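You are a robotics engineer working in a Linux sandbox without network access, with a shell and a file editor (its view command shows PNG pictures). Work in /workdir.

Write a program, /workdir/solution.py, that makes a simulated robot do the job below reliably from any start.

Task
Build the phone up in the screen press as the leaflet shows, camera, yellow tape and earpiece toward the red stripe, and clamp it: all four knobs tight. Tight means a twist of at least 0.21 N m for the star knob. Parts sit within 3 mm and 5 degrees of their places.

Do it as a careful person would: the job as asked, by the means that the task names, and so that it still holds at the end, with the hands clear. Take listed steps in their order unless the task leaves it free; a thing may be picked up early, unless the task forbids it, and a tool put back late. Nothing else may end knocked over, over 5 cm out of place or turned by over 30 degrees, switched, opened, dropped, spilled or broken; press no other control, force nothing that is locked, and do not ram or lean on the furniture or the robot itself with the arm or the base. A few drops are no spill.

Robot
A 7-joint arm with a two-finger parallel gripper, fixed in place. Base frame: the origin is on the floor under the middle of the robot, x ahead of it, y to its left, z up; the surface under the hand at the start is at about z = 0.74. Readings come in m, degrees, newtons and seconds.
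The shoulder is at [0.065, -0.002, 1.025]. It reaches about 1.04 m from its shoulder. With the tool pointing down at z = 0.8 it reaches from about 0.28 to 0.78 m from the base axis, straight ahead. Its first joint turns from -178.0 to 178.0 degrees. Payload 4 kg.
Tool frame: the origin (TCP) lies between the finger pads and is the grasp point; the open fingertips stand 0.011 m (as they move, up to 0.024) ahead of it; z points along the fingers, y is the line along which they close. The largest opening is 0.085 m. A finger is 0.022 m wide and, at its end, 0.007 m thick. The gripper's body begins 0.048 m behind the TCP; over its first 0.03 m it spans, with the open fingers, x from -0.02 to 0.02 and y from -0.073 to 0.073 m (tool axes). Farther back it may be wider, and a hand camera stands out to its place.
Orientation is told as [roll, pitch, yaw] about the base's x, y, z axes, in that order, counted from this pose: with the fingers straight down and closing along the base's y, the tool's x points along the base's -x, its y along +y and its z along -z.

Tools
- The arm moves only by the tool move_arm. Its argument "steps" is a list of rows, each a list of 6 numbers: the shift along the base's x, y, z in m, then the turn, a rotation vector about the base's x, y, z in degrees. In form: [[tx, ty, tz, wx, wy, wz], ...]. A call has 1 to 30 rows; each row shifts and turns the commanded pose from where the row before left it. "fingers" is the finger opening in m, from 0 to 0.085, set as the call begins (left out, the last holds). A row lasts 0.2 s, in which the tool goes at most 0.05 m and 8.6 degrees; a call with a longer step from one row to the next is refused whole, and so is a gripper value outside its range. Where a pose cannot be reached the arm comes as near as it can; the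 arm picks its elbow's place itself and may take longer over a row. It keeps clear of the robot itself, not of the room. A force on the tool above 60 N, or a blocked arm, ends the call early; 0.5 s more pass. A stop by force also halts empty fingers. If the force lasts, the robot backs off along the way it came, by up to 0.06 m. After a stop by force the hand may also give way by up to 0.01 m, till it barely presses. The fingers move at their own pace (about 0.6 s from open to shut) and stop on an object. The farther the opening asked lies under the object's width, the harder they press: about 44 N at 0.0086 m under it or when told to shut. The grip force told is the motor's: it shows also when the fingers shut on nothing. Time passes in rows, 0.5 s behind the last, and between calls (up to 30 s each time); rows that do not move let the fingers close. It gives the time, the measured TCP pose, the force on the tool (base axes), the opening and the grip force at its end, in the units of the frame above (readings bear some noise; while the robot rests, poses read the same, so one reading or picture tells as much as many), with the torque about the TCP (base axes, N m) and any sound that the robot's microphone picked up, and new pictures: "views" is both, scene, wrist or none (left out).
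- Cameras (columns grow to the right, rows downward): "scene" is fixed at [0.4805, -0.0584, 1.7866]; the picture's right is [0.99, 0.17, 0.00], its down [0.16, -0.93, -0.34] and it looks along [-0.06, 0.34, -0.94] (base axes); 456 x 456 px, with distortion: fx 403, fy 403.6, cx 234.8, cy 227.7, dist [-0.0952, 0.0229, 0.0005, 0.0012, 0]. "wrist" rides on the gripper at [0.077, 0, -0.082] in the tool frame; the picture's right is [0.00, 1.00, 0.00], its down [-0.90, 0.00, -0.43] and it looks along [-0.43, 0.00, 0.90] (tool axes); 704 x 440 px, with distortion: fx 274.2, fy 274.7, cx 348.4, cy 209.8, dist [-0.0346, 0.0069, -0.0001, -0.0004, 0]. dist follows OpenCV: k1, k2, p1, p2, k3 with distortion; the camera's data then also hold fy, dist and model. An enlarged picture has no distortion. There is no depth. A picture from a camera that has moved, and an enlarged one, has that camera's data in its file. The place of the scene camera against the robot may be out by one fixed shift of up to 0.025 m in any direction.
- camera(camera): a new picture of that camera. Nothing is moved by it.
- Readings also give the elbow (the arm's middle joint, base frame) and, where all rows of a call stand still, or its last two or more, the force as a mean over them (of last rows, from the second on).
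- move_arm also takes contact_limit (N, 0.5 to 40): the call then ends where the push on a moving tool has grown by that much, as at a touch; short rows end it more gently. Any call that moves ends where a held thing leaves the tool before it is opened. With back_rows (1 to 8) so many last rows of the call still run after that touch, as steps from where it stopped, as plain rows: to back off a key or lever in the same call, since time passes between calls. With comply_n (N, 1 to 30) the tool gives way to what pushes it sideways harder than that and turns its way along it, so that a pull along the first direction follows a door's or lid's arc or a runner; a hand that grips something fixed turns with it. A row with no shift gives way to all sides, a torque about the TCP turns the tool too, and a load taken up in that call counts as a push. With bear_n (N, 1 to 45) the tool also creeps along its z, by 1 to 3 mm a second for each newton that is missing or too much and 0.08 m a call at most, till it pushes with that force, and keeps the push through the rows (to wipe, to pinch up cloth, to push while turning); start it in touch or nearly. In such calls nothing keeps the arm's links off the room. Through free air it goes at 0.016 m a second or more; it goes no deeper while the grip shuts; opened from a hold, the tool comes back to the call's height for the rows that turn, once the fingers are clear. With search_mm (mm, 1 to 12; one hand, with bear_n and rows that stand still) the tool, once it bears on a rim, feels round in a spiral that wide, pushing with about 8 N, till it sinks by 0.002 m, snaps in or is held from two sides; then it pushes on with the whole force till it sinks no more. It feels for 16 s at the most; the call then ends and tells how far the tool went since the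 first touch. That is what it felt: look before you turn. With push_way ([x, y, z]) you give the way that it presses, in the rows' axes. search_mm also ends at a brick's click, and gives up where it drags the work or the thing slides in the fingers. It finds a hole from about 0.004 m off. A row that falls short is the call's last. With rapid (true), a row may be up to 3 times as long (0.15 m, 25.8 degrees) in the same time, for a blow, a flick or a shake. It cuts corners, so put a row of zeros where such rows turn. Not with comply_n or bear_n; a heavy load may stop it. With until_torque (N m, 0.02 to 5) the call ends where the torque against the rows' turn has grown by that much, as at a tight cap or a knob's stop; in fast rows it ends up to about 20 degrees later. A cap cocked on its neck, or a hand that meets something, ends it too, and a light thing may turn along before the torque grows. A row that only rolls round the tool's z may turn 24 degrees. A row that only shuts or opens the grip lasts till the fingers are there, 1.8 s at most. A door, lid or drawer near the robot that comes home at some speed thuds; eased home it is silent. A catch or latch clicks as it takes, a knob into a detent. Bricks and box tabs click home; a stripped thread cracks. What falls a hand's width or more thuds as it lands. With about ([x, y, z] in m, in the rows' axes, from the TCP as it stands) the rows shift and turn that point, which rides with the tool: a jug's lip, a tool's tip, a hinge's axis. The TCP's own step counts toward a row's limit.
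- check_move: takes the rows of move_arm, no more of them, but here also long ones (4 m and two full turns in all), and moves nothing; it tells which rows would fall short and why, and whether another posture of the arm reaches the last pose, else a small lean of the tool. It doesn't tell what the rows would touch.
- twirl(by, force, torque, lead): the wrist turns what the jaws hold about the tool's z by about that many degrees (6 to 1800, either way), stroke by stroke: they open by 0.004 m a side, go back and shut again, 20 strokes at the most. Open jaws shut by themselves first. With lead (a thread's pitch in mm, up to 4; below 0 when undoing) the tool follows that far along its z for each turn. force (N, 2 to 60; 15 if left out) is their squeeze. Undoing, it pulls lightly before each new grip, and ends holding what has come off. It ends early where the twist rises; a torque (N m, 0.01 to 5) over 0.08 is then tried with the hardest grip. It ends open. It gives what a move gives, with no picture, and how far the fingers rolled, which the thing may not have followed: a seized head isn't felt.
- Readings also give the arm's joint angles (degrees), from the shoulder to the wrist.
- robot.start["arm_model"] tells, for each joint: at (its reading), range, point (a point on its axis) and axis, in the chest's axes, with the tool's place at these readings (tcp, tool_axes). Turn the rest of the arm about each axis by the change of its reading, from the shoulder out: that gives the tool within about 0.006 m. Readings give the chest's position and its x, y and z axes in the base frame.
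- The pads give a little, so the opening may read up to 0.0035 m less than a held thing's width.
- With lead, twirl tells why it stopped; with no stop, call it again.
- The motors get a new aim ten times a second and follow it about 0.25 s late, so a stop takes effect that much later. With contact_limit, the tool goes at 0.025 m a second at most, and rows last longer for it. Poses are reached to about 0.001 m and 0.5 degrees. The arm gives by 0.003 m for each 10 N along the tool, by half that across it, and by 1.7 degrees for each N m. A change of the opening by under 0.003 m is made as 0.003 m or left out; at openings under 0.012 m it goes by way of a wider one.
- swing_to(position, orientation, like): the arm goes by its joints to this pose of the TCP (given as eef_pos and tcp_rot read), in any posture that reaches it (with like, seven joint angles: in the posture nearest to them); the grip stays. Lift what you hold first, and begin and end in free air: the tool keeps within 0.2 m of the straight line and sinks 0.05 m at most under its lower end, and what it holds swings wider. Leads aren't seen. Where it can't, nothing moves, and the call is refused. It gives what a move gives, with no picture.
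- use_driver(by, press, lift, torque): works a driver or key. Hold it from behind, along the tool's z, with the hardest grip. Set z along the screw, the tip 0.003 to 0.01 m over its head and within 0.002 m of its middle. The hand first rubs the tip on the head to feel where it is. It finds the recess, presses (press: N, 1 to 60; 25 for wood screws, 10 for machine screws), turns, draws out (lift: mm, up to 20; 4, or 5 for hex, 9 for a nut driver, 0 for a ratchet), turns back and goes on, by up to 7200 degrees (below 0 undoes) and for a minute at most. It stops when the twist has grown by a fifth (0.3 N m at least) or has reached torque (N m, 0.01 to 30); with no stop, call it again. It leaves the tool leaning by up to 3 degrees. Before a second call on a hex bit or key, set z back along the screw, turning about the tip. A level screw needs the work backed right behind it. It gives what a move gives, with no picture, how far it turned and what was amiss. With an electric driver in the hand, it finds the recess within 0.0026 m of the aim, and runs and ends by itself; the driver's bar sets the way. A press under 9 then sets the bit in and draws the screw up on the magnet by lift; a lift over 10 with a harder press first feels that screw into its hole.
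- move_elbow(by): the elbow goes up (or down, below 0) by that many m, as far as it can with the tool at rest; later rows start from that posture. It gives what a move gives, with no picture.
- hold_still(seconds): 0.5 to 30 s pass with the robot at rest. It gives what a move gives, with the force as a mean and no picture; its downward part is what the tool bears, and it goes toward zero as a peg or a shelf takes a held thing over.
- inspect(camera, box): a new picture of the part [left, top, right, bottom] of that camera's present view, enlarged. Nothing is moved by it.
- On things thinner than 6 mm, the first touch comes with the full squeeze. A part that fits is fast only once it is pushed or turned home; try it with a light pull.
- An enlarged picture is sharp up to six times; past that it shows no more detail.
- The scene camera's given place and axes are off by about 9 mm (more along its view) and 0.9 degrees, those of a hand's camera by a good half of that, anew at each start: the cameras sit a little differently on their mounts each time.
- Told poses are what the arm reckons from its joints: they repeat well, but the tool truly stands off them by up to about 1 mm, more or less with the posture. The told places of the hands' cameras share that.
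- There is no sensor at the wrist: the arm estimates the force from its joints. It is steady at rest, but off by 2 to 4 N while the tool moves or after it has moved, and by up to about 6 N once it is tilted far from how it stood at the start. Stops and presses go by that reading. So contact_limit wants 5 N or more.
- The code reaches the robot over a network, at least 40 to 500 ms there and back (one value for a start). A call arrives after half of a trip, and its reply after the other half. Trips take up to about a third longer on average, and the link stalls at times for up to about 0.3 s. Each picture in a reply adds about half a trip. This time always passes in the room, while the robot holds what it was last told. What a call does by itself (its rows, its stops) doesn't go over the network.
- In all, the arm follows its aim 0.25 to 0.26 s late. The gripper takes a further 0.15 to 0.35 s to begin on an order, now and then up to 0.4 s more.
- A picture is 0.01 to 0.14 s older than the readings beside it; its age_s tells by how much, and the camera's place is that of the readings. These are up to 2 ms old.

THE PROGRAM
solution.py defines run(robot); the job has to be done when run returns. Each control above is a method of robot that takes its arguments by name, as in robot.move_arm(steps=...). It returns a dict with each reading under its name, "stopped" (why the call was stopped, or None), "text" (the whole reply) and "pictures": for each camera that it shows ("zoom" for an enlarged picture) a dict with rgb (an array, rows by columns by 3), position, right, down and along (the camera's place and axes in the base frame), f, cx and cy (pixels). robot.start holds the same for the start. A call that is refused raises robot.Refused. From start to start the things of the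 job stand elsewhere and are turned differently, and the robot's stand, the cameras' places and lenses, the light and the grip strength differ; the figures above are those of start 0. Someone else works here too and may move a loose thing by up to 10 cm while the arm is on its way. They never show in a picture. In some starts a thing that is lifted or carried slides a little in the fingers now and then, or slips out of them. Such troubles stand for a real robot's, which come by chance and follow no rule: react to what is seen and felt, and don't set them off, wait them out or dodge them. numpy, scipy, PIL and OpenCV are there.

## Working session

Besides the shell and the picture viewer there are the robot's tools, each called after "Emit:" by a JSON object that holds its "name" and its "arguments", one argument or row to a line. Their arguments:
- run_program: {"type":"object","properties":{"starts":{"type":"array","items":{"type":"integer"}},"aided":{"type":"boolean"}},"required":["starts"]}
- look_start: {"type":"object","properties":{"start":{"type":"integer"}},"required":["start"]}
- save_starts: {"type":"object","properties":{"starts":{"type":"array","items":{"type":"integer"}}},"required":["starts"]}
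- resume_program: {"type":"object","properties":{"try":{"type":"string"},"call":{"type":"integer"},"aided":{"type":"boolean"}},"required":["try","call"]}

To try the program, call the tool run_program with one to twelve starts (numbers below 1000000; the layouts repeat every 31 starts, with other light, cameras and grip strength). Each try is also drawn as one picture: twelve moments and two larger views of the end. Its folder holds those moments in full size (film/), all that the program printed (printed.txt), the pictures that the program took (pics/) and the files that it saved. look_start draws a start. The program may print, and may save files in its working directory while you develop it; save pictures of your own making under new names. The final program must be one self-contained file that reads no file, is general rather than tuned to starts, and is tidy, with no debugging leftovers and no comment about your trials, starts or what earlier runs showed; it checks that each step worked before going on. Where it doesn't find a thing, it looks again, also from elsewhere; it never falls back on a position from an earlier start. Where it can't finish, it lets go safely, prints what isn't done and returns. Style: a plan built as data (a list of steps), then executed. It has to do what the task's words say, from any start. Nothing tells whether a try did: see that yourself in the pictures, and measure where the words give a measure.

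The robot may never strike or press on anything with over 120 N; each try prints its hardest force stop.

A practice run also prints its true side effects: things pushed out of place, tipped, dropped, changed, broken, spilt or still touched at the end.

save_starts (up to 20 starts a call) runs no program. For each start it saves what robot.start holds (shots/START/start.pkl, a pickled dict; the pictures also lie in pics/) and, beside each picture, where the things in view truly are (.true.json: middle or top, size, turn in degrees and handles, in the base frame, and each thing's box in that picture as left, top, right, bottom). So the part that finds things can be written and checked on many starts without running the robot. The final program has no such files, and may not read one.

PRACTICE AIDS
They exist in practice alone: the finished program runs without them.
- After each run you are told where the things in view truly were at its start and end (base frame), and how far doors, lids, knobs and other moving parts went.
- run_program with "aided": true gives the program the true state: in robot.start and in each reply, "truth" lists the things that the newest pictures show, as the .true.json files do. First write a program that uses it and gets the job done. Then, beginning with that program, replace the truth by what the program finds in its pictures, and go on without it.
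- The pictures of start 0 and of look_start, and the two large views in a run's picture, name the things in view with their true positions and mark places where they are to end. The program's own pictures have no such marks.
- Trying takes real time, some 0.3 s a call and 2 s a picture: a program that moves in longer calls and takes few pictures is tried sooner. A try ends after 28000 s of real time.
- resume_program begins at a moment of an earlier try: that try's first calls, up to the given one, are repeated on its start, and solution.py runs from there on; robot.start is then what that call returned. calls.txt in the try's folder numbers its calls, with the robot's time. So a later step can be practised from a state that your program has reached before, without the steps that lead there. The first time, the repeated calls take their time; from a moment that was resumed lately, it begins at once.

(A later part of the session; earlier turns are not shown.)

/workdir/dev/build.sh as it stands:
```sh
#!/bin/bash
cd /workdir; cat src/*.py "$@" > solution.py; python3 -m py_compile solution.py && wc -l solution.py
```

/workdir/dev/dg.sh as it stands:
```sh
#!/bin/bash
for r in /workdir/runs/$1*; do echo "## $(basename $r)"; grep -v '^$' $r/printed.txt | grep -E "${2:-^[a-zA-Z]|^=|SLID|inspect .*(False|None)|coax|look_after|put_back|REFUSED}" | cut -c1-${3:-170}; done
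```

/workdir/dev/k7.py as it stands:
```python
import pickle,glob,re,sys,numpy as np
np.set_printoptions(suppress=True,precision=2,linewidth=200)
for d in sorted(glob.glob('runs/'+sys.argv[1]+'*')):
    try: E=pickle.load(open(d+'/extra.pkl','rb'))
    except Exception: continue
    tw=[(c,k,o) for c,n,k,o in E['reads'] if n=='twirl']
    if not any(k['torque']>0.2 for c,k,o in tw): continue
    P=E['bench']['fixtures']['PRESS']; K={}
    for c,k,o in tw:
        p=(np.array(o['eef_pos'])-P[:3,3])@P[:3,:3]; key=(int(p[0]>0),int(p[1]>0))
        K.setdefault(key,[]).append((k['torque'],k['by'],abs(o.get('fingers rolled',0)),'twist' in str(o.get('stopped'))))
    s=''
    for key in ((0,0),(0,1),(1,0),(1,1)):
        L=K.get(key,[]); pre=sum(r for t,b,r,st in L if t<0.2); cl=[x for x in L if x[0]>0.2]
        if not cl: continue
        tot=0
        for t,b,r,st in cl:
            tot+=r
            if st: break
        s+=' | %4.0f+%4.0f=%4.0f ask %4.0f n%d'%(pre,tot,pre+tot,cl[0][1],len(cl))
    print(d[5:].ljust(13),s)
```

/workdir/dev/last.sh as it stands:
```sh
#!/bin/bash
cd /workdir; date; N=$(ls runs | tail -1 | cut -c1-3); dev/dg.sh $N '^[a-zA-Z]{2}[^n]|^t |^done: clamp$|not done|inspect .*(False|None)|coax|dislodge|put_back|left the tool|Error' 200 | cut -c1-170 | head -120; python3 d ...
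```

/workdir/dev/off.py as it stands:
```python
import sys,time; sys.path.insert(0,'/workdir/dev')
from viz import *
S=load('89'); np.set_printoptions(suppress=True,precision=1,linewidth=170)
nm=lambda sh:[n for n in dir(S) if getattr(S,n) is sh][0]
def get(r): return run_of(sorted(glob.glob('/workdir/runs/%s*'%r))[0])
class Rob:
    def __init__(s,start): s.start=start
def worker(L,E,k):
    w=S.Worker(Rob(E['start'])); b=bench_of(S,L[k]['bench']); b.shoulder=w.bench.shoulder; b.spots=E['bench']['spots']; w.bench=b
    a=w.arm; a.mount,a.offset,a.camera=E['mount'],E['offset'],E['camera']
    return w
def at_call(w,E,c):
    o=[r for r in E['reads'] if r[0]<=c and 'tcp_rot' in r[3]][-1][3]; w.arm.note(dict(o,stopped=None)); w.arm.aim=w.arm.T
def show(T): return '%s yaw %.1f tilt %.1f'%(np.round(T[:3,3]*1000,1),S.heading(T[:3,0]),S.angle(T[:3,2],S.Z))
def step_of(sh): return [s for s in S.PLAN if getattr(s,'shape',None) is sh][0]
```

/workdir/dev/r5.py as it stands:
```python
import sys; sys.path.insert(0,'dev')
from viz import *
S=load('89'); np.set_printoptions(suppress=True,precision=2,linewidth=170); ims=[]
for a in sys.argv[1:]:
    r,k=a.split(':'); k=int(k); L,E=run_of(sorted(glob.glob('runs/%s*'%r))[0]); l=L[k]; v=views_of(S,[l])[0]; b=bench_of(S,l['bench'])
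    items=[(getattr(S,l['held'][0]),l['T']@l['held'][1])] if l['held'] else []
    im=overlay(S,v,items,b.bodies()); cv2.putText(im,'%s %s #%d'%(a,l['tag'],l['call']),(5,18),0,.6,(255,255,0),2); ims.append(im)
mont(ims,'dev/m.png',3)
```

```bash
cd /workdir; dev/build.sh; dev/last.sh; grep -v '^$' runs/074_start59/printed.txt | sed -n '/done: clamp bars/,$p' | cut -c1-200 | tail -90
```

```text
2548 solution.py
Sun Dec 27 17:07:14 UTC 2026
## 074_start1105
done: clamp
t 2547.6 real 1106.7519540786743 cpu 96.83294265
## 074_start1106
corner stops: no clear way for the arm; trying again
 put_back #223 p60 
corner stops: no clear way for the arm; trying again
 put_back #257 p65 
corner stops: the part does not sit in the fingers as it should; trying again
 put_back #299 p71 
done: clamp
t 2829.0 real 1255.6617665290833 cpu 119.559547212
## 074_start57
   #115 swing_to {} -> the held thing left the tool; the commanded pose is now the measured one [374.9 498.1 821.6] F [-0.4, 0.0, 0.5] M [0.02, -0.02, -0.14] op 10.1  
 inspect #135 p41 None
corner stops: the part does not sit in its seat; trying again
done: clamp
t 2591.7 real 1151.8316102027893 cpu 118.732906917
## 074_start58
done: clamp
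t 2851.2 real 1185.1548001766205 cpu 103.878761951
## 074_start59
spacers: the part is not where it was; trying again
spacers: the part is not where it was; trying again
spacers: the part is not where it was; trying again
spacers: the part is not where it was; trying again
spacers: the part is not where it was; trying again
spacers: the part is not where it was; trying again
spacers: the part is not where it was; trying again
spacers: the part is not where it was; trying again
spacers: the part is not where it was; trying again
spacers: the part is not where it was; trying again
spacers: the part is not where it was; trying again
spacers: the part is not where it was; trying again
spacers: the part is not where it was; trying again
spacers: the part is not where it was; trying again
 dislodge #976 p301 
looking for a part: no place to look from
stopped: Hopeless('the part is nowhere in sight')
not done: spacers, star knobs, clamp
t 2050.3 real 1044.1764187812805 cpu 238.57594582
## 074_start60
done: clamp
t 2778.1 real 1229.973422050476 cpu 106.617744383
## 074_start61
corner stops: the part does not sit in the fingers as it should; trying again
 put_back #300 p74 
   #827 swing_to {} -> the held thing left the tool; the commanded pose is now the measured one [605.2 308.  846.8] F [-2.2, 0.4, -0.2] M [0.21, -0.35, 0.09] op 9.6  
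spacers: the part slipped out of the fingers; trying again
done: clamp
t 2805.4 real 1213.0384440422058 cpu 109.555743238
074_start1105  |  922+ 885=1807 ask  804 n3 |  920+ 887=1807 ask  806 n3 |  910+ 897=1807 ask  816 n3 |  922+ 891=1813 ask  804 n3
074_start1106  |  922+ 911=1833 ask  804 n4 |  910+ 897=1807 ask  816 n4 |  922+ 901=1823 ask  804 n4 |  920+ 903=1823 ask  806 n4
074_start57    |  910+ 897=1807 ask  816 n3 |  890+ 917=1807 ask  836 n3 |  920+ 898=1818 ask  806 n3 |  900+ 918=1818 ask  826 n3
074_start58    |  922+ 885=1807 ask  804 n3 |  920+ 887=1807 ask  806 n3 |  922+ 891=1813 ask  804 n3 |  922+ 885=1807 ask  804 n3
074_start60    |  910+ 936=1846 ask  816 n4 |  890+ 933=1823 ask  836 n4 |  920+ 934=1854 ask  806 n4 |  900+ 913=1813 ask  826 n4
074_start61    |  920+ 903=1823 ask  806 n3 |  910+ 917=1827 ask  816 n3 |  922+ 901=1823 ask  804 n3 |  910+ 907=1817 ask  816 n3
 lower #658 p190 short -0.5 lag [ 0.21 -0.28  1.17] F [-0.5, 0.2, 1.4]
 regard #660 p191 1.00 [ 0.15 -0.01 -0.   -0.    0.   -0.  ]
 let_go #660 [ 32.2 -46.7  29.8] yaw 29.9 tilt 0.0 F [0.0, 0.2, 1.5]
 sight #665 p192 0.95 [-0.12  0.09 -0.02] [-0. -0.  0.]
 sight #671 p194 0.85 [ 0.13 -0.32  0.12] [ 0.  0. -0.]
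 measure #672 p195 0.91 high 0.4 [0.38 0.37 0.38] [-0.3 -0.2  0.1]
 inspect #672 p195 True
 examine_small #683 p202 SPACER True [ 401.3 -146.9  739.8] yaw -132.1 tilt 0.0
 choose #683 p202 w19+12 0>0 seat
spacers: the part is not where it was; trying again
 examine_small #699 p208 SPACER True [ 401.1 -146.8  739.8] yaw -12.2 tilt 0.0
 choose #699 p208 w19+12 0>0 seat
spacers: the part is not where it was; trying again
 examine_small #716 p212 SPACER True [ 710.3 -287.1  739.8] yaw -133.7 tilt 0.0
 choose #716 p212 w19+12 0>0 seat
 regard #730 p214 0.99 [ 0.11  0.11 -0.   -0.    0.06  0.  ]
 pick #732 p214 op 18.7 grip 35
 regard #736 p215 0.91 [ 0.04 -0.06  0.    0.    0.05  0.  ]
 sight #737 p216 0.93 [ 0.12 -0.06 -0.11] [-0.  0. -0.]
 settle #738 p216 0.32
 regard #739 p217 0.91 [-0.02  0.01  0.    0.    0.03  0.  ]
 sight #740 p218 0.95 [ 0.11  0.04 -0.17] [-0.  0. -0.]
 lower #749 p218 short 0.1 lag [0.35 0.06 1.61] F [-1.5, -0.5, 1.6]
 regard #751 p219 0.89 [ 0.17  0.   -0.    0.    0.02  0.  ]
 let_go #751 [-32.   47.6  30.1] yaw 90.1 tilt 0.3 F [-1.2, -0.3, 1.9]
 sight #756 p220 0.92 [-0.21 -0.01 -0.19] [-0.  0. -0.]
 sight #762 p222 0.90 [-0.08  0.25 -0.02] [0. 0. 0.]
 measure #763 p223 0.84 high 0.6 [0.58 0.22 0.37] [-0.5 -1.5  0.1]
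 inspect #763 p223 True
 examine_small #772 p228 SPACER True [ 400.9 -146.8  739.8] yaw -119.4 tilt 0.0
 choose #772 p228 w19+12 0>0 seat
spacers: the part is not where it was; trying again
 examine_small #788 p234 SPACER True [ 401.2 -146.8  739.8] yaw -71.4 tilt 0.0
 choose #788 p234 w19+12 0>0 seat
spacers: the part is not where it was; trying again
 examine_small #804 p240 SPACER True [ 401.2 -146.8  739.8] yaw -153.7 tilt 0.0
 choose #804 p240 w19+12 0>0 seat
spacers: the part is not where it was; trying again
 examine_small #820 p246 SPACER True [ 401.2 -146.7  739.8] yaw -87.1 tilt 0.0
 choose #820 p246 w19+12 0>0 seat
spacers: the part is not where it was; trying again
 examine_small #836 p252 SPACER True [ 401.2 -146.6  739.8] yaw -138.3 tilt 0.0
 choose #836 p252 w19+12 0>0 seat
spacers: the part is not where it was; trying again
 examine_small #852 p258 SPACER True [ 401.3 -146.7  739.8] yaw -137.2 tilt 0.0
 choose #852 p258 w19+12 0>0 seat
spacers: the part is not where it was; trying again
 examine_small #868 p264 SPACER True [ 401.1 -146.7  739.8] yaw -76.0 tilt 0.0
 choose #868 p264 w19+12 0>0 seat
spacers: the part is not where it was; trying again
 examine_small #884 p270 SPACER True [ 401.  -146.9  739.8] yaw 157.3 tilt 0.0
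 choose #884 p270 w19+12 0>0 seat
spacers: the part is not where it was; trying again
 examine_small #900 p276 SPACER True [ 401.1 -146.8  739.8] yaw -122.1 tilt 0.0
 choose #900 p276 w19+12 0>0 seat
spacers: the part is not where it was; trying again
 examine_small #916 p282 SPACER True [ 401.4 -146.7  739.8] yaw 93.3 tilt 0.0
 choose #916 p282 w19+12 0>0 seat
spacers: the part is not where it was; trying again
 examine_small #932 p288 SPACER True [ 401.1 -146.7  739.8] yaw -124.3 tilt 0.0
 choose #932 p288 w19+12 5>5 seat
spacers: the part is not where it was; trying again
 examine_small #948 p294 SPACER True [ 401.1 -146.9  739.8] yaw -120.4 tilt 0.0
 choose #948 p294 w19+12 10>10 seat
spacers: the part is not where it was; trying again
 examine_small #964 p300 SPACER True [ 401.2 -146.7  739.8] yaw -105.4 tilt 0.0
   #969 move_arm {'contact_limit': 5} -> stopped in row 8: the force on the tool changed by as much as was asked; the commanded pose now lies on the row's line, as far along as the tool got [ 401.3 -1
   #970 move_arm {'bear_n': 6} -> None [ 427.5 -154.6  773.7] F [-4.4, 2.2, 6.9] M [-0.28, -0.37, 0.11] op 0.0  
 look_after #976 p301 
 dislodge #976 p301 
 examine_small #983 p304 SPACER True [ 427.2 -154.   739.8] yaw -114.8 tilt 0.0
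 choose #983 p304 w19+12 0>0 seat
 regard #994 p306 0.99 [ 0.25  0.11  0.   -0.01  0.09 -0.  ]
 pick #996 p306 op 18.7 grip 36
 regard #1001 p307 0.97 [ 0.02 -0.04  0.   -0.    0.02  0.  ]
 sight #1002 p308 0.95 [-0.17  0.32 -0.11] [ 0.  0. -0.]
 settle #1003 p308 0.27
 regard #1004 p309 0.94 [-0.02 -0.    0.   -0.    0.02 -0.  ]
 sight #1005 p310 0.95 [-0.11  0.03 -0.13] [ 0.  0. -0.]
 lower #1014 p310 short -0.2 lag [ 0.37 -0.25  1.41] F [-3.7, 0.7, 3.1]
 regard #1016 p311 0.97 [ 0.2  -0.02  0.    0.    0.02 -0.  ]
 let_go #1016 [-31.7 -46.2  29.9] yaw 89.9 tilt 0.2 F [-3.4, 0.6, 3.0]
 sight #1021 p312 0.95 [-0.13 -0.07 -0.11] [ 0.  0. -0.]
 sight #1027 p314 0.96 [-0.46 -0.39  0.09] [ 0.  0. -0.]
 measure #1028 p315 0.93 high 0.4 [ 0.95 -0.09  0.34] [-0.1 -0.2  0. ]
 inspect #1028 p315 True
looking for a part: no place to look from
stopped: Hopeless('the part is nowhere in sight')
not done: spacers, star knobs, clamp
t 2050.3 real 1044.1764187812805 cpu 238.57594582
```

View /workdir/runs/074_start59/film.png

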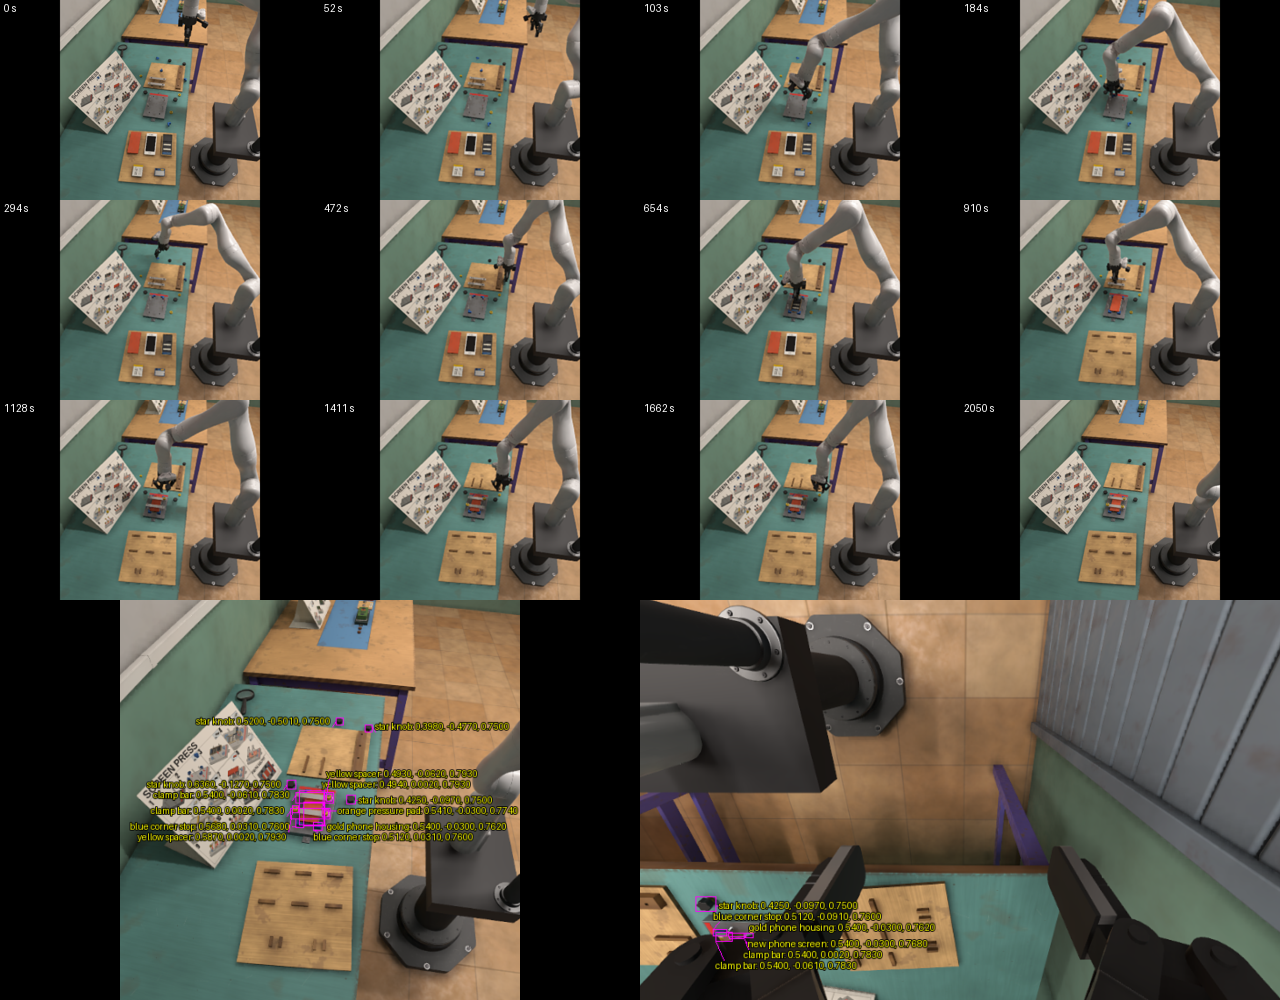

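```bash
cd /workdir; cat src/65_move.py; python3 dev/r5.py 074_start59:202 074_start59:203 074_start59:209 074_start59:295 074_start59:316 074_start59:317
```

```text
# ---------------------------------------------------------------- getting about and looking

OPEN = 0.085


class Scout:
    """Takes the hand about the bench without touching anything, and measures with its camera."""

    def __init__(self, robot):
        self.arm = Arm(robot)
        self.bench = Bench(self.arm.chain.shoulder)
        self.held = None

    def outward(self, point):
        return unit((point - self.bench.shoulder) * [1, 1, 0])

    def leaning(self, point, degrees):
        """A turn that tips the hand outward, to reach far; close to the base it tips it inward."""
        return turn(np.cross(self.outward(point), Z), degrees if gap(point, self.bench.shoulder) > 0.33 else -degrees)

    def hull(self):
        """Points on the hand and on what it holds, in the tool's frame."""
        points = [hand_skin(self.arm.opening)]
        if self.held:
            points.append(apply(self.held.T, part_skin(self.held.shape)))
        return np.vstack(points)

    def aloft(self, azimuth, out=0.52):
        """A pose high over the bench, with the wrist in the middle of its range."""
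        return pose(turn(Z, azimuth - 90) @ DOWN,
                    self.bench.shoulder * [1, 1, 0] + turn(Z, azimuth) @ [out, 0, self.bench.level + 0.3])

    def travel(self, goal):
        """Swing to a pose, by the lowest route that is clear and passes over any part that is not listed."""
        arm, chain = self.arm, self.arm.chain
        points, obstacles = self.hull(), self.bench.firm() + self.bench.movable()

        def room(T):
            at = apply(T, points)
            return np.array([clearance(at, obstacles), at[:, 2].min() - self.bench.level])

        ends = [(T, room(T) - 3 * MM) for T in (arm.T, goal)]

        def clear(a, b, widening):
            for T in map(chain.forward, chain.way(a, b, 2.5)):
                needs = [near + widening * apart(T, end)[0] for end, near in ends]
                if (room(T) < np.min(needs + [[14 * MM, 45 * MM]], 0)).any():
                    return False
            return True

        def raised(T, by):
            options = (shifted(T, by * (Z - back * self.outward(T[:3, 3]))) for back in (0, 0.5, 1, 2))
            return next((T for T in options if chain.posture(T) is not None), T)

        routes, turned = [[]], pose(goal[:3, :3], arm.T[:3, 3])
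        for by in (0.03, 0.06, 0.1, 0.15):
            start, middle, end = (raised(T, by) for T in (arm.T, turned, goal))
            routes += [[end], [start], [start, end], [middle], [middle, end], [start, middle, end]]
        hubs = [self.aloft(heading(self.outward(T[:3, 3])), 0.45) for T in (arm.T, goal)]
        routes += [hubs, [raised(arm.T, 0.08)] + hubs + [raised(goal, 0.08)]]
        for widening, route in product((np.array([0.3, 0.5]), np.array([0.03, 0.2])), routes):
            postures = [chain.posture(T) for T in route + [goal]]
            if all(q is not None for q in postures) and all(
                    clear(a, b, widening) for a, b in zip([arm.joints] + postures, postures)):
                for T, joints in zip(route + [goal], postures):
                    if not arm.swing(T, joints):
                        raise Trouble('the arm was stopped on its way')
                return
        raise Blocked('no clear way for the arm')

    def spread(self):
        """Open the hand wide, so that the fingers hide little."""
        if self.arm.opening < OPEN - 5 * MM:
            self.arm.fingers(OPEN)

    def look_at(self, target, distances, earlier=(), leans=(0, 20, 35)):
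        """Go where the empty hand sees the target, from another side than the earlier views did."""
        arm, azimuth = self.arm, heading(self.outward(target))
        options = []
        for distance, lean, yaw in product(distances, leans, range(-180, 180, 20)):
            T = arm.looking(target, distance, self.leaning(target, lean) @ turn(Z, azimuth + yaw) @ DOWN)
            joints = arm.chain.posture(T, 2)
            if joints is not None:
                eye = (T @ arm.camera)[:3, 3]
                spread = min([angle(eye - target, view.eye - target) for view in earlier] + [48])
                cost = (np.abs(joints - arm.joints).max() / 25 + abs(lean) / 4 + (distance - distances[0]) * 100
                        + max(angle(eye - target, Z) - 35, 0) / 2 - spread / 2)
                options.append((cost, len(options), T, eye))
        points, obstacles = np.vstack([hand_skin(0.02), hand_skin(OPEN)]), self.bench.firm() + self.bench.movable()
        tall = placed(LEAFLET, self.bench.fixtures[LEAFLET]) if LEAFLET in self.bench.fixtures else []
        for _, _, T, eye in sorted(options):
            hidden = any(solid.hides(apply(inv(at), eye), apply(inv(at), [target])).any() for solid, at in tall)
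            if not hidden and clearance(apply(T, points), obstacles) > 15 * MM:
                self.travel(T)
                return self.spread()
        raise Blocked('no place to look from')

    def sweep(self, out=0.52):
        """Pictures from above, to both sides for as far as the table goes."""
        first, views = 18 * round(heading(self.outward(self.arm.T[:3, 3])) / 18), []
        for step in (18, -18):
            for azimuth in np.arange(first + min(step, 0), np.sign(step) * 91, step):
                if clearance(apply(self.aloft(azimuth, out), hand_skin(OPEN)), self.bench.walls, 0.05) < 0.05:
                    break
                self.travel(self.aloft(azimuth, out))
                self.spread()
                views.append(self.arm.picture())
                ahead = apply(flat(*self.bench.shoulder[:2], self.bench.level, azimuth - 8 + step / 2),
                              [(r, y, 0) for r in np.arange(0.4, 0.8, 0.02) for y in (-0.02, 0, 0.02)])
                seen = views[-1].sample(paints(views[-1])[..., 0], views[-1].project(ahead)[None])
                if seen.mean() < 0.03 and abs(azimuth - first) > 20:
                    break
        return views

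    def calibrate(self):
        """Find the camera's true place on the hand, and the press's, from pictures of the press."""
        arm, bench = self.arm, self.bench
        views, found = [], []
        for leans in ((0, 10, 20),) * 4 + ((25, 30, 15),) * 2 + ((-20, -10, 15),):
            self.look_at(bench.press[:3, 3], (0.26, 0.3), views, leans)
            views.append(arm.zoom(apply(bench.press, PRESS.points), 0.02))
            starts = (shifted(bench.press, depth * MM * views[-1].T[:3, 2]) for depth in (-14, -7, 0, 7, 14))
            result = best_of(locate(PRESS, T, views[-1:], 24, belief(T, (15, 15, 8), (1, 1, 3))) for T in starts)
            if result.score > 0.75:
                found.append(match(PRESS, result.T, views[-1], 0.6 * MM))
        if len(found) < 4:
            raise Trouble('the press is not seen well enough')

        def errors(d):
            for view in views:
                view.T = view.told @ nudged(arm.mount, d[:6])
            press = nudged(bench.press, d[6:])
            level = press[2, :2] / np.radians(0.01)
            return np.r_[np.concatenate([m.errors(press) * m.weights for m in found]) / (0.3 * MM), level,
                         d[:3] / (5 * MM), d[3:6] / np.radians(0.6)]

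        d = least_squares(errors, np.zeros(12), loss='soft_l1', x_scale=MM).x
        arm.mount, bench.fixtures[PRESS] = nudged(arm.mount, d[:6]), levelled(nudged(bench.press, d[6:]))
        bench.level = bench.press[2, 3] - PRESS_HEIGHT * MM

    def survey(self):
        """Find the fixtures and the parts."""
        arm, bench, views = self.arm, self.bench, []
        for out in (0.52, 0.62, 0.42):
            views += self.sweep(out)
            bench.outline, bench.fixtures = None, {}
            bench.find_fixtures(views)
            if PRESS in bench.fixtures:
                break
        else:
            raise Trouble('the press is not in sight')
        self.calibrate()
        arm.reconcile()
        for view in views:
            view.T = view.told @ arm.mount
        bench.fixtures = {PRESS: bench.press}
        bench.find_fixtures(views)
        bench.find_parts(views)
```

View /workdir/dev/m.png

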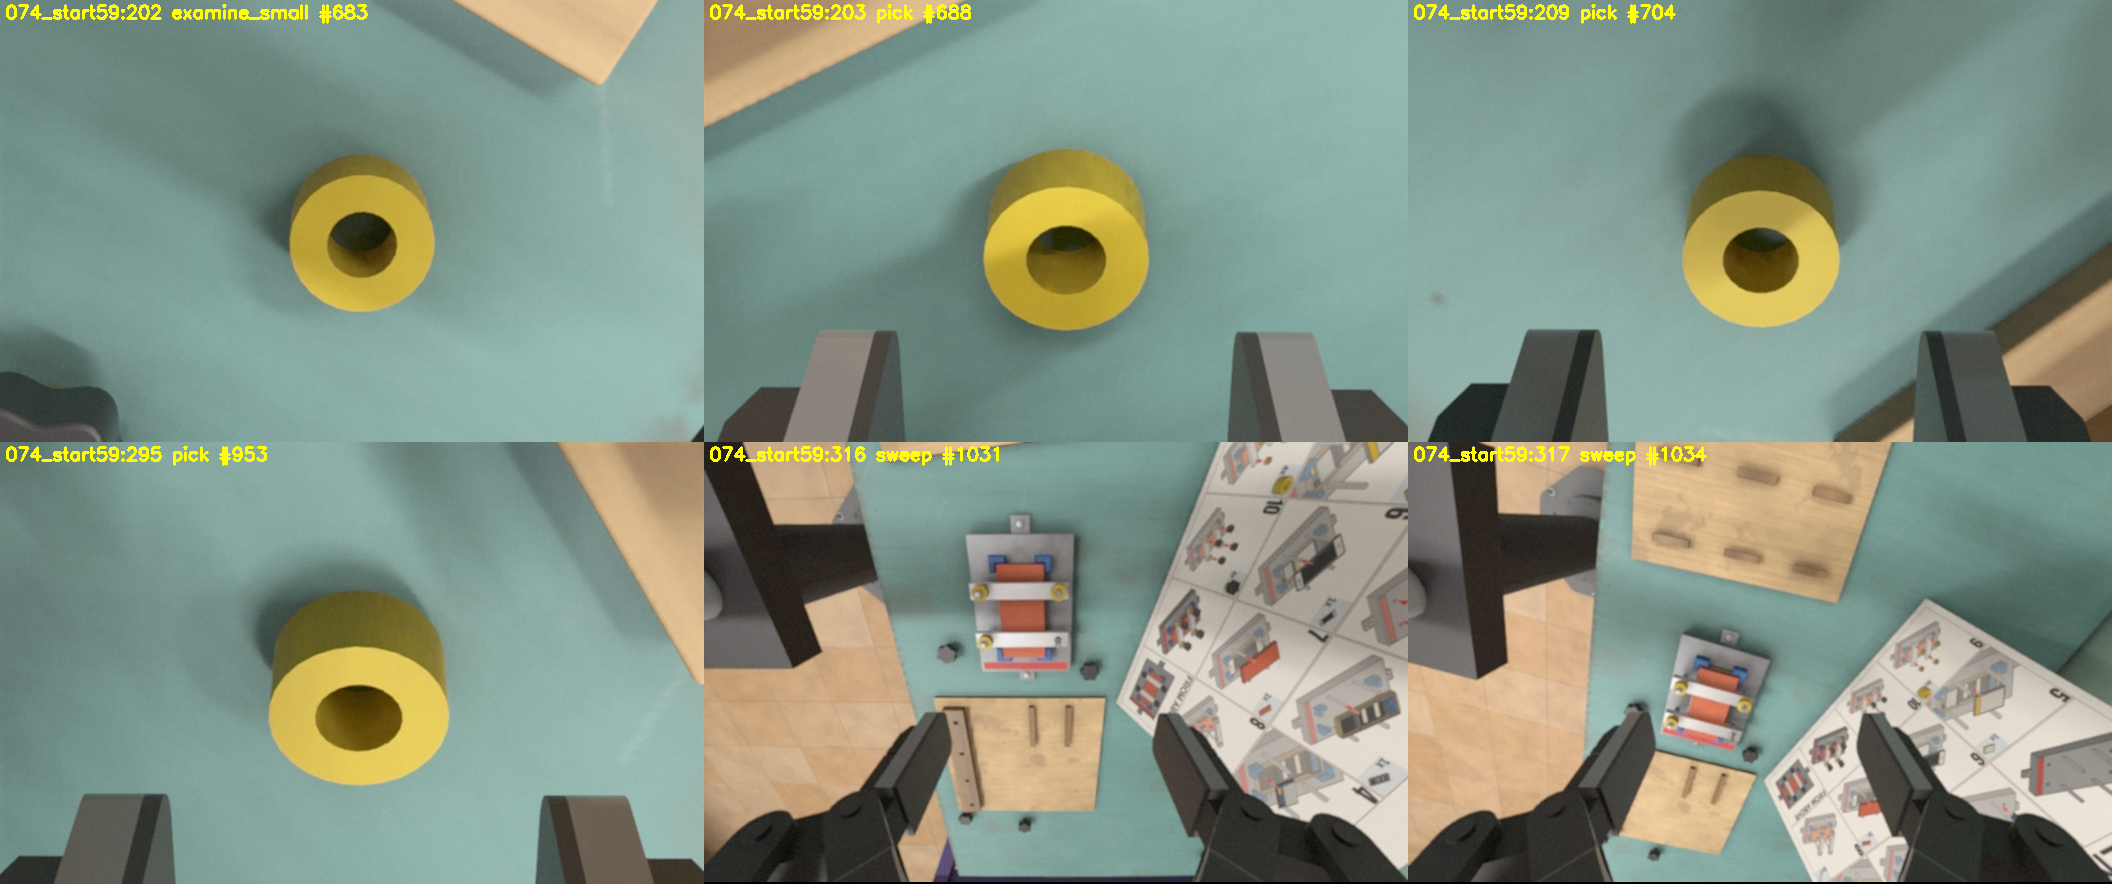

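```bash
cd /workdir; cat src/60_bench.py; cat > dev/a59.py <<'E'
import sys; sys.path.insert(0,'dev')
from off import *
L,E=get('074_start59')
for k in (203,316):
    b=L[k]['bench']; print(k,[(n,np.round(T[:3,3]*1e3),m) for n,T,m in b['loose']])
print({k:show(v) for k,v in b['fixtures'].items()}, b['outline'], b['walls'])
print([(k,L[k]['tag']) for k in range(315,len(L))])
E
python3 dev/a59.py
```

```text
# ---------------------------------------------------------------- what is known of the bench

FLAT_PARTS = {HOUSING: 1, BOARD: 1, BATTERY: 1, SCREEN: 1, PAD: 1, BAR: 2}
ONE_WAY_PARTS = (HOUSING, BOARD, BATTERY, SCREEN)
PHONE_PARTS, SMALL_PARTS = (*ONE_WAY_PARTS, PAD), (STOP, KNOB, SPACER)
BLOBS = {STOP: (6, 110, 1400), KNOB: (10, 190, 1900), SPACER: (3, 130, 1100)}  # thickness and areas, in mm
ROUGH = {STOP: cylinder(0, 0, 15, -12, 12), KNOB: cylinder(0, 0, 17, -12, 14), SPACER: cylinder(0, 0, 12, -12, 6)}


@dataclass(eq=False)
class Thing:
    """A part. Until it is `measured`, a small part's pose tells no more than its place.

    The part with the least `doubt` is taken first. `tries` counts the attempts since it was last lifted,
    and `wound` the degrees by which a knob has been turned onto its stud.
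    """
    shape: Shape
    T: np.ndarray
    measured: bool = False
    doubt: float = 0.0
    tries: int = 0
    wound: float = 0.0

    @property
    def rough(self):
        return self.shape in ROUGH and not self.measured

    @property
    def middle(self):
        return self.T[:3, 3] if self.rough else apply(self.T, self.shape.middle)

    @property
    def solids(self):
        return [ROUGH[self.shape]] if self.rough else self.shape.solids


class Bench:
    """The table, the walls beside it, the fixtures on it, the loose parts and those that are built in.

    `duds` are places that only seemed to hold a part, and `spots` bare places to set one down on.
    `failed_grips` and `set_downs` are remembered so that a new try goes another way.
    """

    def __init__(self, shoulder):
        self.shoulder, self.level, self.outline, self.walls = shoulder, TABLE_LEVEL, None, []
        self.fixtures, self.loose, self.built = {}, [], []
        self.duds, self.spots, self.failed_grips, self.set_downs = [], [], [], []

    @property
    def press(self):
        return self.fixtures[PRESS]

    def guide(self, step):
        return next((thing for thing in self.built if thing.shape is step.guide), Thing(PRESS, self.press))

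    def vacant(self, step):
        """The seats of a step that have no part yet."""
        return [T for T in (self.guide(step).T @ place for place in step.seats)
                if not any(thing.shape is step.shape and gap(thing.T[:3, 3], T[:3, 3]) < 0.02 for thing in self.built)]

    def inland(self, points):
        """How far points lie inside the table's edge."""
        T, half = self.outline
        return (half - np.abs(apply(inv(T), points)[..., :2])).min(-1)

    def bodies(self, but=None):
        fixed = [(solid, T) for shape, T in self.fixtures.items() for solid in shape.solids]
        return fixed + [(solid, thing.T) for thing in self.built + self.loose
                        if thing is not but and not thing.rough for solid in thing.solids]

    def firm(self, but=None):
        """The obstacles that must not be touched."""
        result = [Box(pose(p=(0, 0, self.level - 1)), np.array([3, 3, 1.0]))] + self.walls
        for shape, T in self.fixtures.items():
            if shape is LEAFLET:
                result += boxes([block(-216, 216, 0, 345, -40, 3)], T @ LEAFLET_LEAN)
                result += boxes([block(-216, 216, 160, 260, 0, 150), block(-216, 216, 10, 260, 0, 6)], T)
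            else:
                result += boxes(shape.solids, T)
        for thing in self.built + [thing for thing in self.loose if thing.shape in FLAT_PARTS]:
            if thing is not but:
                result += boxes(thing.solids, thing.T)
        return result

    def movable(self, but=None):
        return [box for thing in self.loose if thing is not but and thing.shape in SMALL_PARTS
                for box in boxes(thing.solids, thing.T)]

    def ground(self, point):
        """The height of what a thing at this place lies on."""
        heights = [self.level]
        supports = [(shape, T) for shape, T in self.fixtures.items() if shape is not LEAFLET]
        supports += [(thing.shape, thing.T) for thing in self.built if thing.shape in FLAT_PARTS]
        for shape, T in supports:
            for box in boxes(shape.solids, T) if gap(T[:3, 3], point) < shape.radius else ():
                if box.half[:2].min() > 8 * MM and (np.abs(apply(inv(box.T), point))[:2] < box.half[:2]).all():
                    heights.append(box.T[2, 3] + box.half[2])
        return max(heights)

    def chart(self, views, middle, half, cell=2 * MM, height=14 * MM, screens=()):
        """A chart of a place, and which of its cells are free table top."""
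        leaflet = placed(LEAFLET, self.fixtures[LEAFLET]) if LEAFLET in self.fixtures else []
        chart = Chart(views, np.r_[middle[:2], self.level + height], half, cell, leaflet + list(screens))
        near = np.linalg.norm((chart.points - self.shoulder)[..., :2], axis=-1) < REACH
        if self.outline is None:
            self.find_table(chart)
        return chart, near & chart.seen & (self.inland(chart.points) > -12 * MM)

    def find_table(self, chart):
        """Find the table's outline, and the walls along its far sides."""
        T, half = chart.rectangle(chart.shares['table'] - 1.5 * chart.shares['wall'] - 0.2 * chart.seen)
        if half.min() < 0.1:
            raise Trouble('the table is not in sight')
        self.outline, self.walls = (T, half), []
        for side in range(4):
            edge = T @ flat(0, 0, 0, 90 * side) @ flat(half[side % 2], 0)
            beyond = chart.seen & chart.inside(edge @ flat(0.05, 0), 40, half[1 - side % 2] / MM)
            if chart.shares['wall'][beyond].sum() > 0.5 * beyond.sum() and apply(inv(edge), self.shoulder)[0] < -0.3:
                self.walls.append(Box(edge @ flat(0.5, 0), np.array([0.5, 2, 2])))

    def find_fixtures(self, views):
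        chart, free = self.chart(views, self.shoulder, REACH + 0.1, 2.5 * MM)
        for shape in (LEAFLET, PRESS, TRAY, RACK):
            T, score = chart.find(shape.pattern, free)
            if score > 0.6 and not (shape is PRESS and PRESS in self.fixtures):
                T[2, 3] = self.level + (PRESS_HEIGHT * MM if shape is PRESS else 0)
                if shape is not PRESS:
                    T = fit(shape, T, views, (10, 5, 2), belief(T, (8, 8, 0.1), (0.01, 0.01, 3)), self.bodies()).T
                self.fixtures[shape] = T
                taken = (T @ flat(0, 0.5), 215, 500) if shape is LEAFLET else (T, 95, 66)
                free &= ~chart.inside(*taken)

    def find_flat(self, shape, chart, free, but=None):
        """The likeliest place of a flat part in a chart, or None."""
        for thing in self.built + self.loose:
            if thing.shape in FLAT_PARTS and thing is not but:
                free = free & ~chart.inside(thing.T, *(thing.shape.points.max(0)[:2] / MM + 7))
        T, score = chart.find(shape.pattern, free & (self.inland(chart.points) > 0.02))
        T[2, 3] = self.level + REST_HEIGHT * MM
        return Thing(shape, T) if score > 0.6 else None

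    def missing(self, shape):
        """How many parts of a shape are not accounted for."""
        return FLAT_PARTS.get(shape, 4) - sum(thing.shape is shape for thing in self.built + self.loose)

    def add_blobs(self, shape, chart, paint, ground, bare):
        """List the blobs of paint with the size of a small part and ground around them, as far as parts are missing."""
        core, least, most = BLOBS[shape]
        mask = cv2.morphologyEx(np.uint8(paint > 0.5), cv2.MORPH_OPEN, disc(core * MM / chart.cell))
        thick = cv2.erode(mask, disc((core + 4) * MM / chart.cell))
        count, labels = cv2.connectedComponents(mask)
        found = []
        for blob in (labels == k for k in range(1, count)):
            middle, area = chart.points[blob].mean(0), blob.sum() * (chart.cell / MM) ** 2
            away = np.linalg.norm(chart.points - middle, axis=-1) / MM
            ring = (away > 21) & (away < 27) & bare
            quality = (paint[blob].mean() * ground[ring].sum() / max(ring.sum(), 1)
                       * min(self.inland(middle) / 0.03 + 0.7, 1)
                       * 0.75 ** sum(kind is shape and gap(place, middle) < 0.02 for kind, place in self.duds))
            listed = any(gap(thing.middle, middle) < 17 * MM for thing in self.loose
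                         if thing.shape is shape or (thing.shape, shape) == (KNOB, SPACER))
            if least < area < most and away[blob].max() < 35 and quality > 0.35 and not listed:
                found.append((quality * (1 if thick[blob].any() else 0.65), middle))
        for quality, middle in sorted(found, key=lambda blob: -blob[0])[:max(self.missing(shape), 0)]:
            floor = self.ground(middle)
            in_the_way = floor > self.level + REST_HEIGHT * MM
            self.loose.append(Thing(shape, flat(*middle[:2], floor + 12 * MM), doubt=1 - quality - in_the_way))

    def find_small(self, chart, free):
        """Add the small parts that lie on the table, the tray or the rack."""
        bare = ~chart.inside(self.press, 99, 70) & ~chart.inside(self.press, 118, 15)
        for thing in self.built + self.loose:
            if thing.shape in FLAT_PARTS:
                bare &= ~chart.inside(thing.T, *(thing.shape.points.max(0)[:2] / MM + 4))
        for shape in SMALL_PARTS:
            paint = chart.shares[SMALL_PAINTS[shape][0]] * (free & bare)
            if shape is KNOB:  # what shows beyond the table's edge may be as dark as a knob
                paint *= self.inland(chart.points) > 0
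            self.add_blobs(shape, chart, paint, chart.shares['ground'] + chart.shares['blue'], bare)

    def find_strays(self, shape, views):
        """Add the small parts of a shape that have fallen on the press or on the parts that wait on the tray."""
        alike = [thing for thing in self.built + self.loose
                 if thing.shape is shape or (thing in self.loose and thing.shape in (HOUSING, BOARD, BATTERY, KNOB))]
        screens = [(solid, thing.T) for thing in alike for solid in thing.solids]
        for place in (self.fixtures[fixture] for fixture in (PRESS, TRAY) if fixture in self.fixtures):
            if self.missing(shape) > 0:
                chart, free = self.chart(views, place[:3, 3], 0.17, height=0.032, screens=screens)
                paint = chart.shares['dim' if shape is KNOB else SMALL_PAINTS[shape][0]] * free
                self.add_blobs(shape, chart, paint, 0.6 * (1 - paint), free)

    def refresh(self, views, middle, half=0.14):
        """Bring the list of the small parts about a place up to date."""
        for thing in [thing for thing in self.loose if thing.shape in SMALL_PARTS and gap(thing.middle, middle) < half]:
            spot, _ = self.chart(views, thing.middle, 9 * MM, height=thing.middle[2] - self.level)
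            if spot.seen.all() and sum(spot.shares[paint] for paint in SMALL_PAINTS[thing.shape]).mean() < 0.25:
                self.loose.remove(thing)
        self.find_small(*self.chart(views, middle, half))

    def find_parts(self, views):
        """List anew all parts that are not built in, and the bare spots to set one down on."""
        chart, free = self.chart(views, self.shoulder, REACH)
        self.loose = []
        for shape in FLAT_PARTS:
            home = self.fixtures.get(RACK if shape is BAR else TRAY)
            tried = np.any([chart.inside(pose(p=place), 25, 25) for kind, place in self.duds if kind is shape], 0)
            areas = [free & ~tried & (home is None or chart.inside(home, 150, 150)), free & ~tried, free]
            for _ in range(self.missing(shape)):
                thing = next(filter(None, (self.find_flat(shape, chart, area) for area in areas)), None)
                self.loose += [thing] if thing else []
        self.find_small(chart, free)
        for shape in {TRAY, RACK} & set(self.fixtures):
            for ledge in boxes(shape.solids[1:], self.fixtures[shape]):
                free &= ~chart.inside(ledge.T, *ledge.half[:2] / MM + 5)
        room = np.maximum(*(cv2.distanceTransform(cv2.medianBlur(np.uint8(free & (chart.shares[paint] > 0.5)), 5),
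                                                  cv2.DIST_L2, 5) for paint in ('table', 'wood')))
        self.spots = [(point, space) for point, space in zip(chart.points[::10, ::10].reshape(-1, 3),
                                                             room[::10, ::10].ravel() * chart.cell) if space > 0.03]

    def awkwardness(self, point, space):
        """How bad a place is for a part to lie on, given the free space around it."""
        leaflet = apply(inv(self.fixtures[LEAFLET]), point)[:2] if LEAFLET in self.fixtures else np.ones(2)
        beside = np.linalg.norm(np.maximum(np.abs(leaflet - [0, 0.13]) - [0.21, 0.13], 0))
        return (abs(gap(point, self.shoulder) - 0.53) * 2 + max(0.08 - space, 0) * 10 + max(0.2 - beside, 0) * 2
                + max(0.12 - self.inland(point), 0) * 3)

    def ways_out(self, thing):
        """A few shifts with nothing in their way, those first that take a part to a better place."""
        body = apply(thing.T, part_skin(thing.shape))
        body = body[body[:, 2] > body[:, 2].min() + 2 * MM]
        tall = [box for box in self.firm(thing) + self.movable(thing) if box.T[2, 3] + box.half[2] > body[:, 2].min()]
        now = clearance(body, tall)

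        def cost(way):
            jammed = now - min(clearance(body + share * way, tall) for share in (0.15, 0.4, 0.7))
            return self.awkwardness(thing.middle + way, clearance(body + way, tall, 0.08)) + 200 * max(jammed, 0)

        ways = sorted(circle(0, 0, 28, 0, 24), key=cost)[:3] + sorted(circle(0, 0, 8, 0, 12), key=cost)
        return [way for way in ways if clearance(body + way, tall) > min(now, 0) - 1 * MM] or ways

    def bare_spots(self, thing):
        """A few places to set a part down on, with room for the hand on all sides, the best first."""
        def cost(spot):
            point, space = spot
            space = min([space] + [gap(point, other.middle) - other.shape.radius
                                   for other in self.loose if other is not thing])
            return self.awkwardness(point, space) + 0.3 * gap(point, self.press[:3, 3]) + 0.2 * gap(point, thing.middle)

        chosen = []
        for point, _ in sorted(self.spots, key=cost):
            if len(chosen) < 4 and all(gap(point, other) > 0.05 for other in chosen):
                chosen.append(np.r_[point[:2], self.ground(point)])
        return chosen


203 [('KNOB', array([ 521., -496.,  752.]), False), ('KNOB', array([ 636., -123.,  752.]), False), ('KNOB', array([ 400., -473.,  752.]), False), ('KNOB', array([424., -96., 740.]), True), ('SPACER', array([ 707., -285.,  752.]), False), ('SPACER', array([ 401., -147.,  740.]), True), ('SPACER', array([ 401., -147.,  740.]), True)]
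316 [('KNOB', array([ 521., -496.,  752.]), False), ('KNOB', array([ 636., -123.,  752.]), False), ('KNOB', array([ 400., -473.,  752.]), False), ('KNOB', array([424., -96., 740.]), True)]
{'PRESS': '[539.6 -29.  757.8] yaw -89.9 tilt 0.0', 'LEAFLET': '[731.6   8.9 739.8] yaw -103.6 tilt 0.0', 'TRAY': '[511.5 299.1 739.9] yaw -84.2 tilt 0.0', 'RACK': '[ 525.1 -318.4  739.9] yaw -90.0 tilt 0.0'} (array([[ 1. ,  0. ,  0. ,  0.7],
       [ 0. ,  1. ,  0. , -0. ],
       [ 0. ,  0. ,  1. ,  0.8],
       [ 0. ,  0. ,  0. ,  1. ]]), array([0.4, 0.7])) [(array([[ 0. , -1. ,  0. ,  0.7],
       [ 1. ,  0. ,  0. ,  1.2],
       [ 0. ,  0. ,  1. ,  0.8],
       [ 0. ,  0. ,  0. ,  1. ]]), array([0.5, 2. , 2. ]))]
[(315, 'inspect'), (316, 'sweep'), (317, 'sweep'), (318, 'sweep'), (319, 'sweep'), (320, 'sweep'), (321, 'sweep'), (322, 'sweep'), (323, 'sweep'), (324, 'sweep'), (325, 'sweep'), (326, 'sweep'), (327, 'sweep'), (328, 'sweep'), (329, 'sweep'), (330, 'sweep'), (331, 'sweep'), (332, 'sweep'), (333, 'sweep'), (334, 'sweep'), (335, 'sweep'), (336, 'sweep'), (337, 'sweep'), (338, 'sweep'), (339, 'sweep'), (340, 'sweep'), (341, 'sweep'), (342, 'sweep'), (343, 'sweep'), (344, 'sweep')]
```

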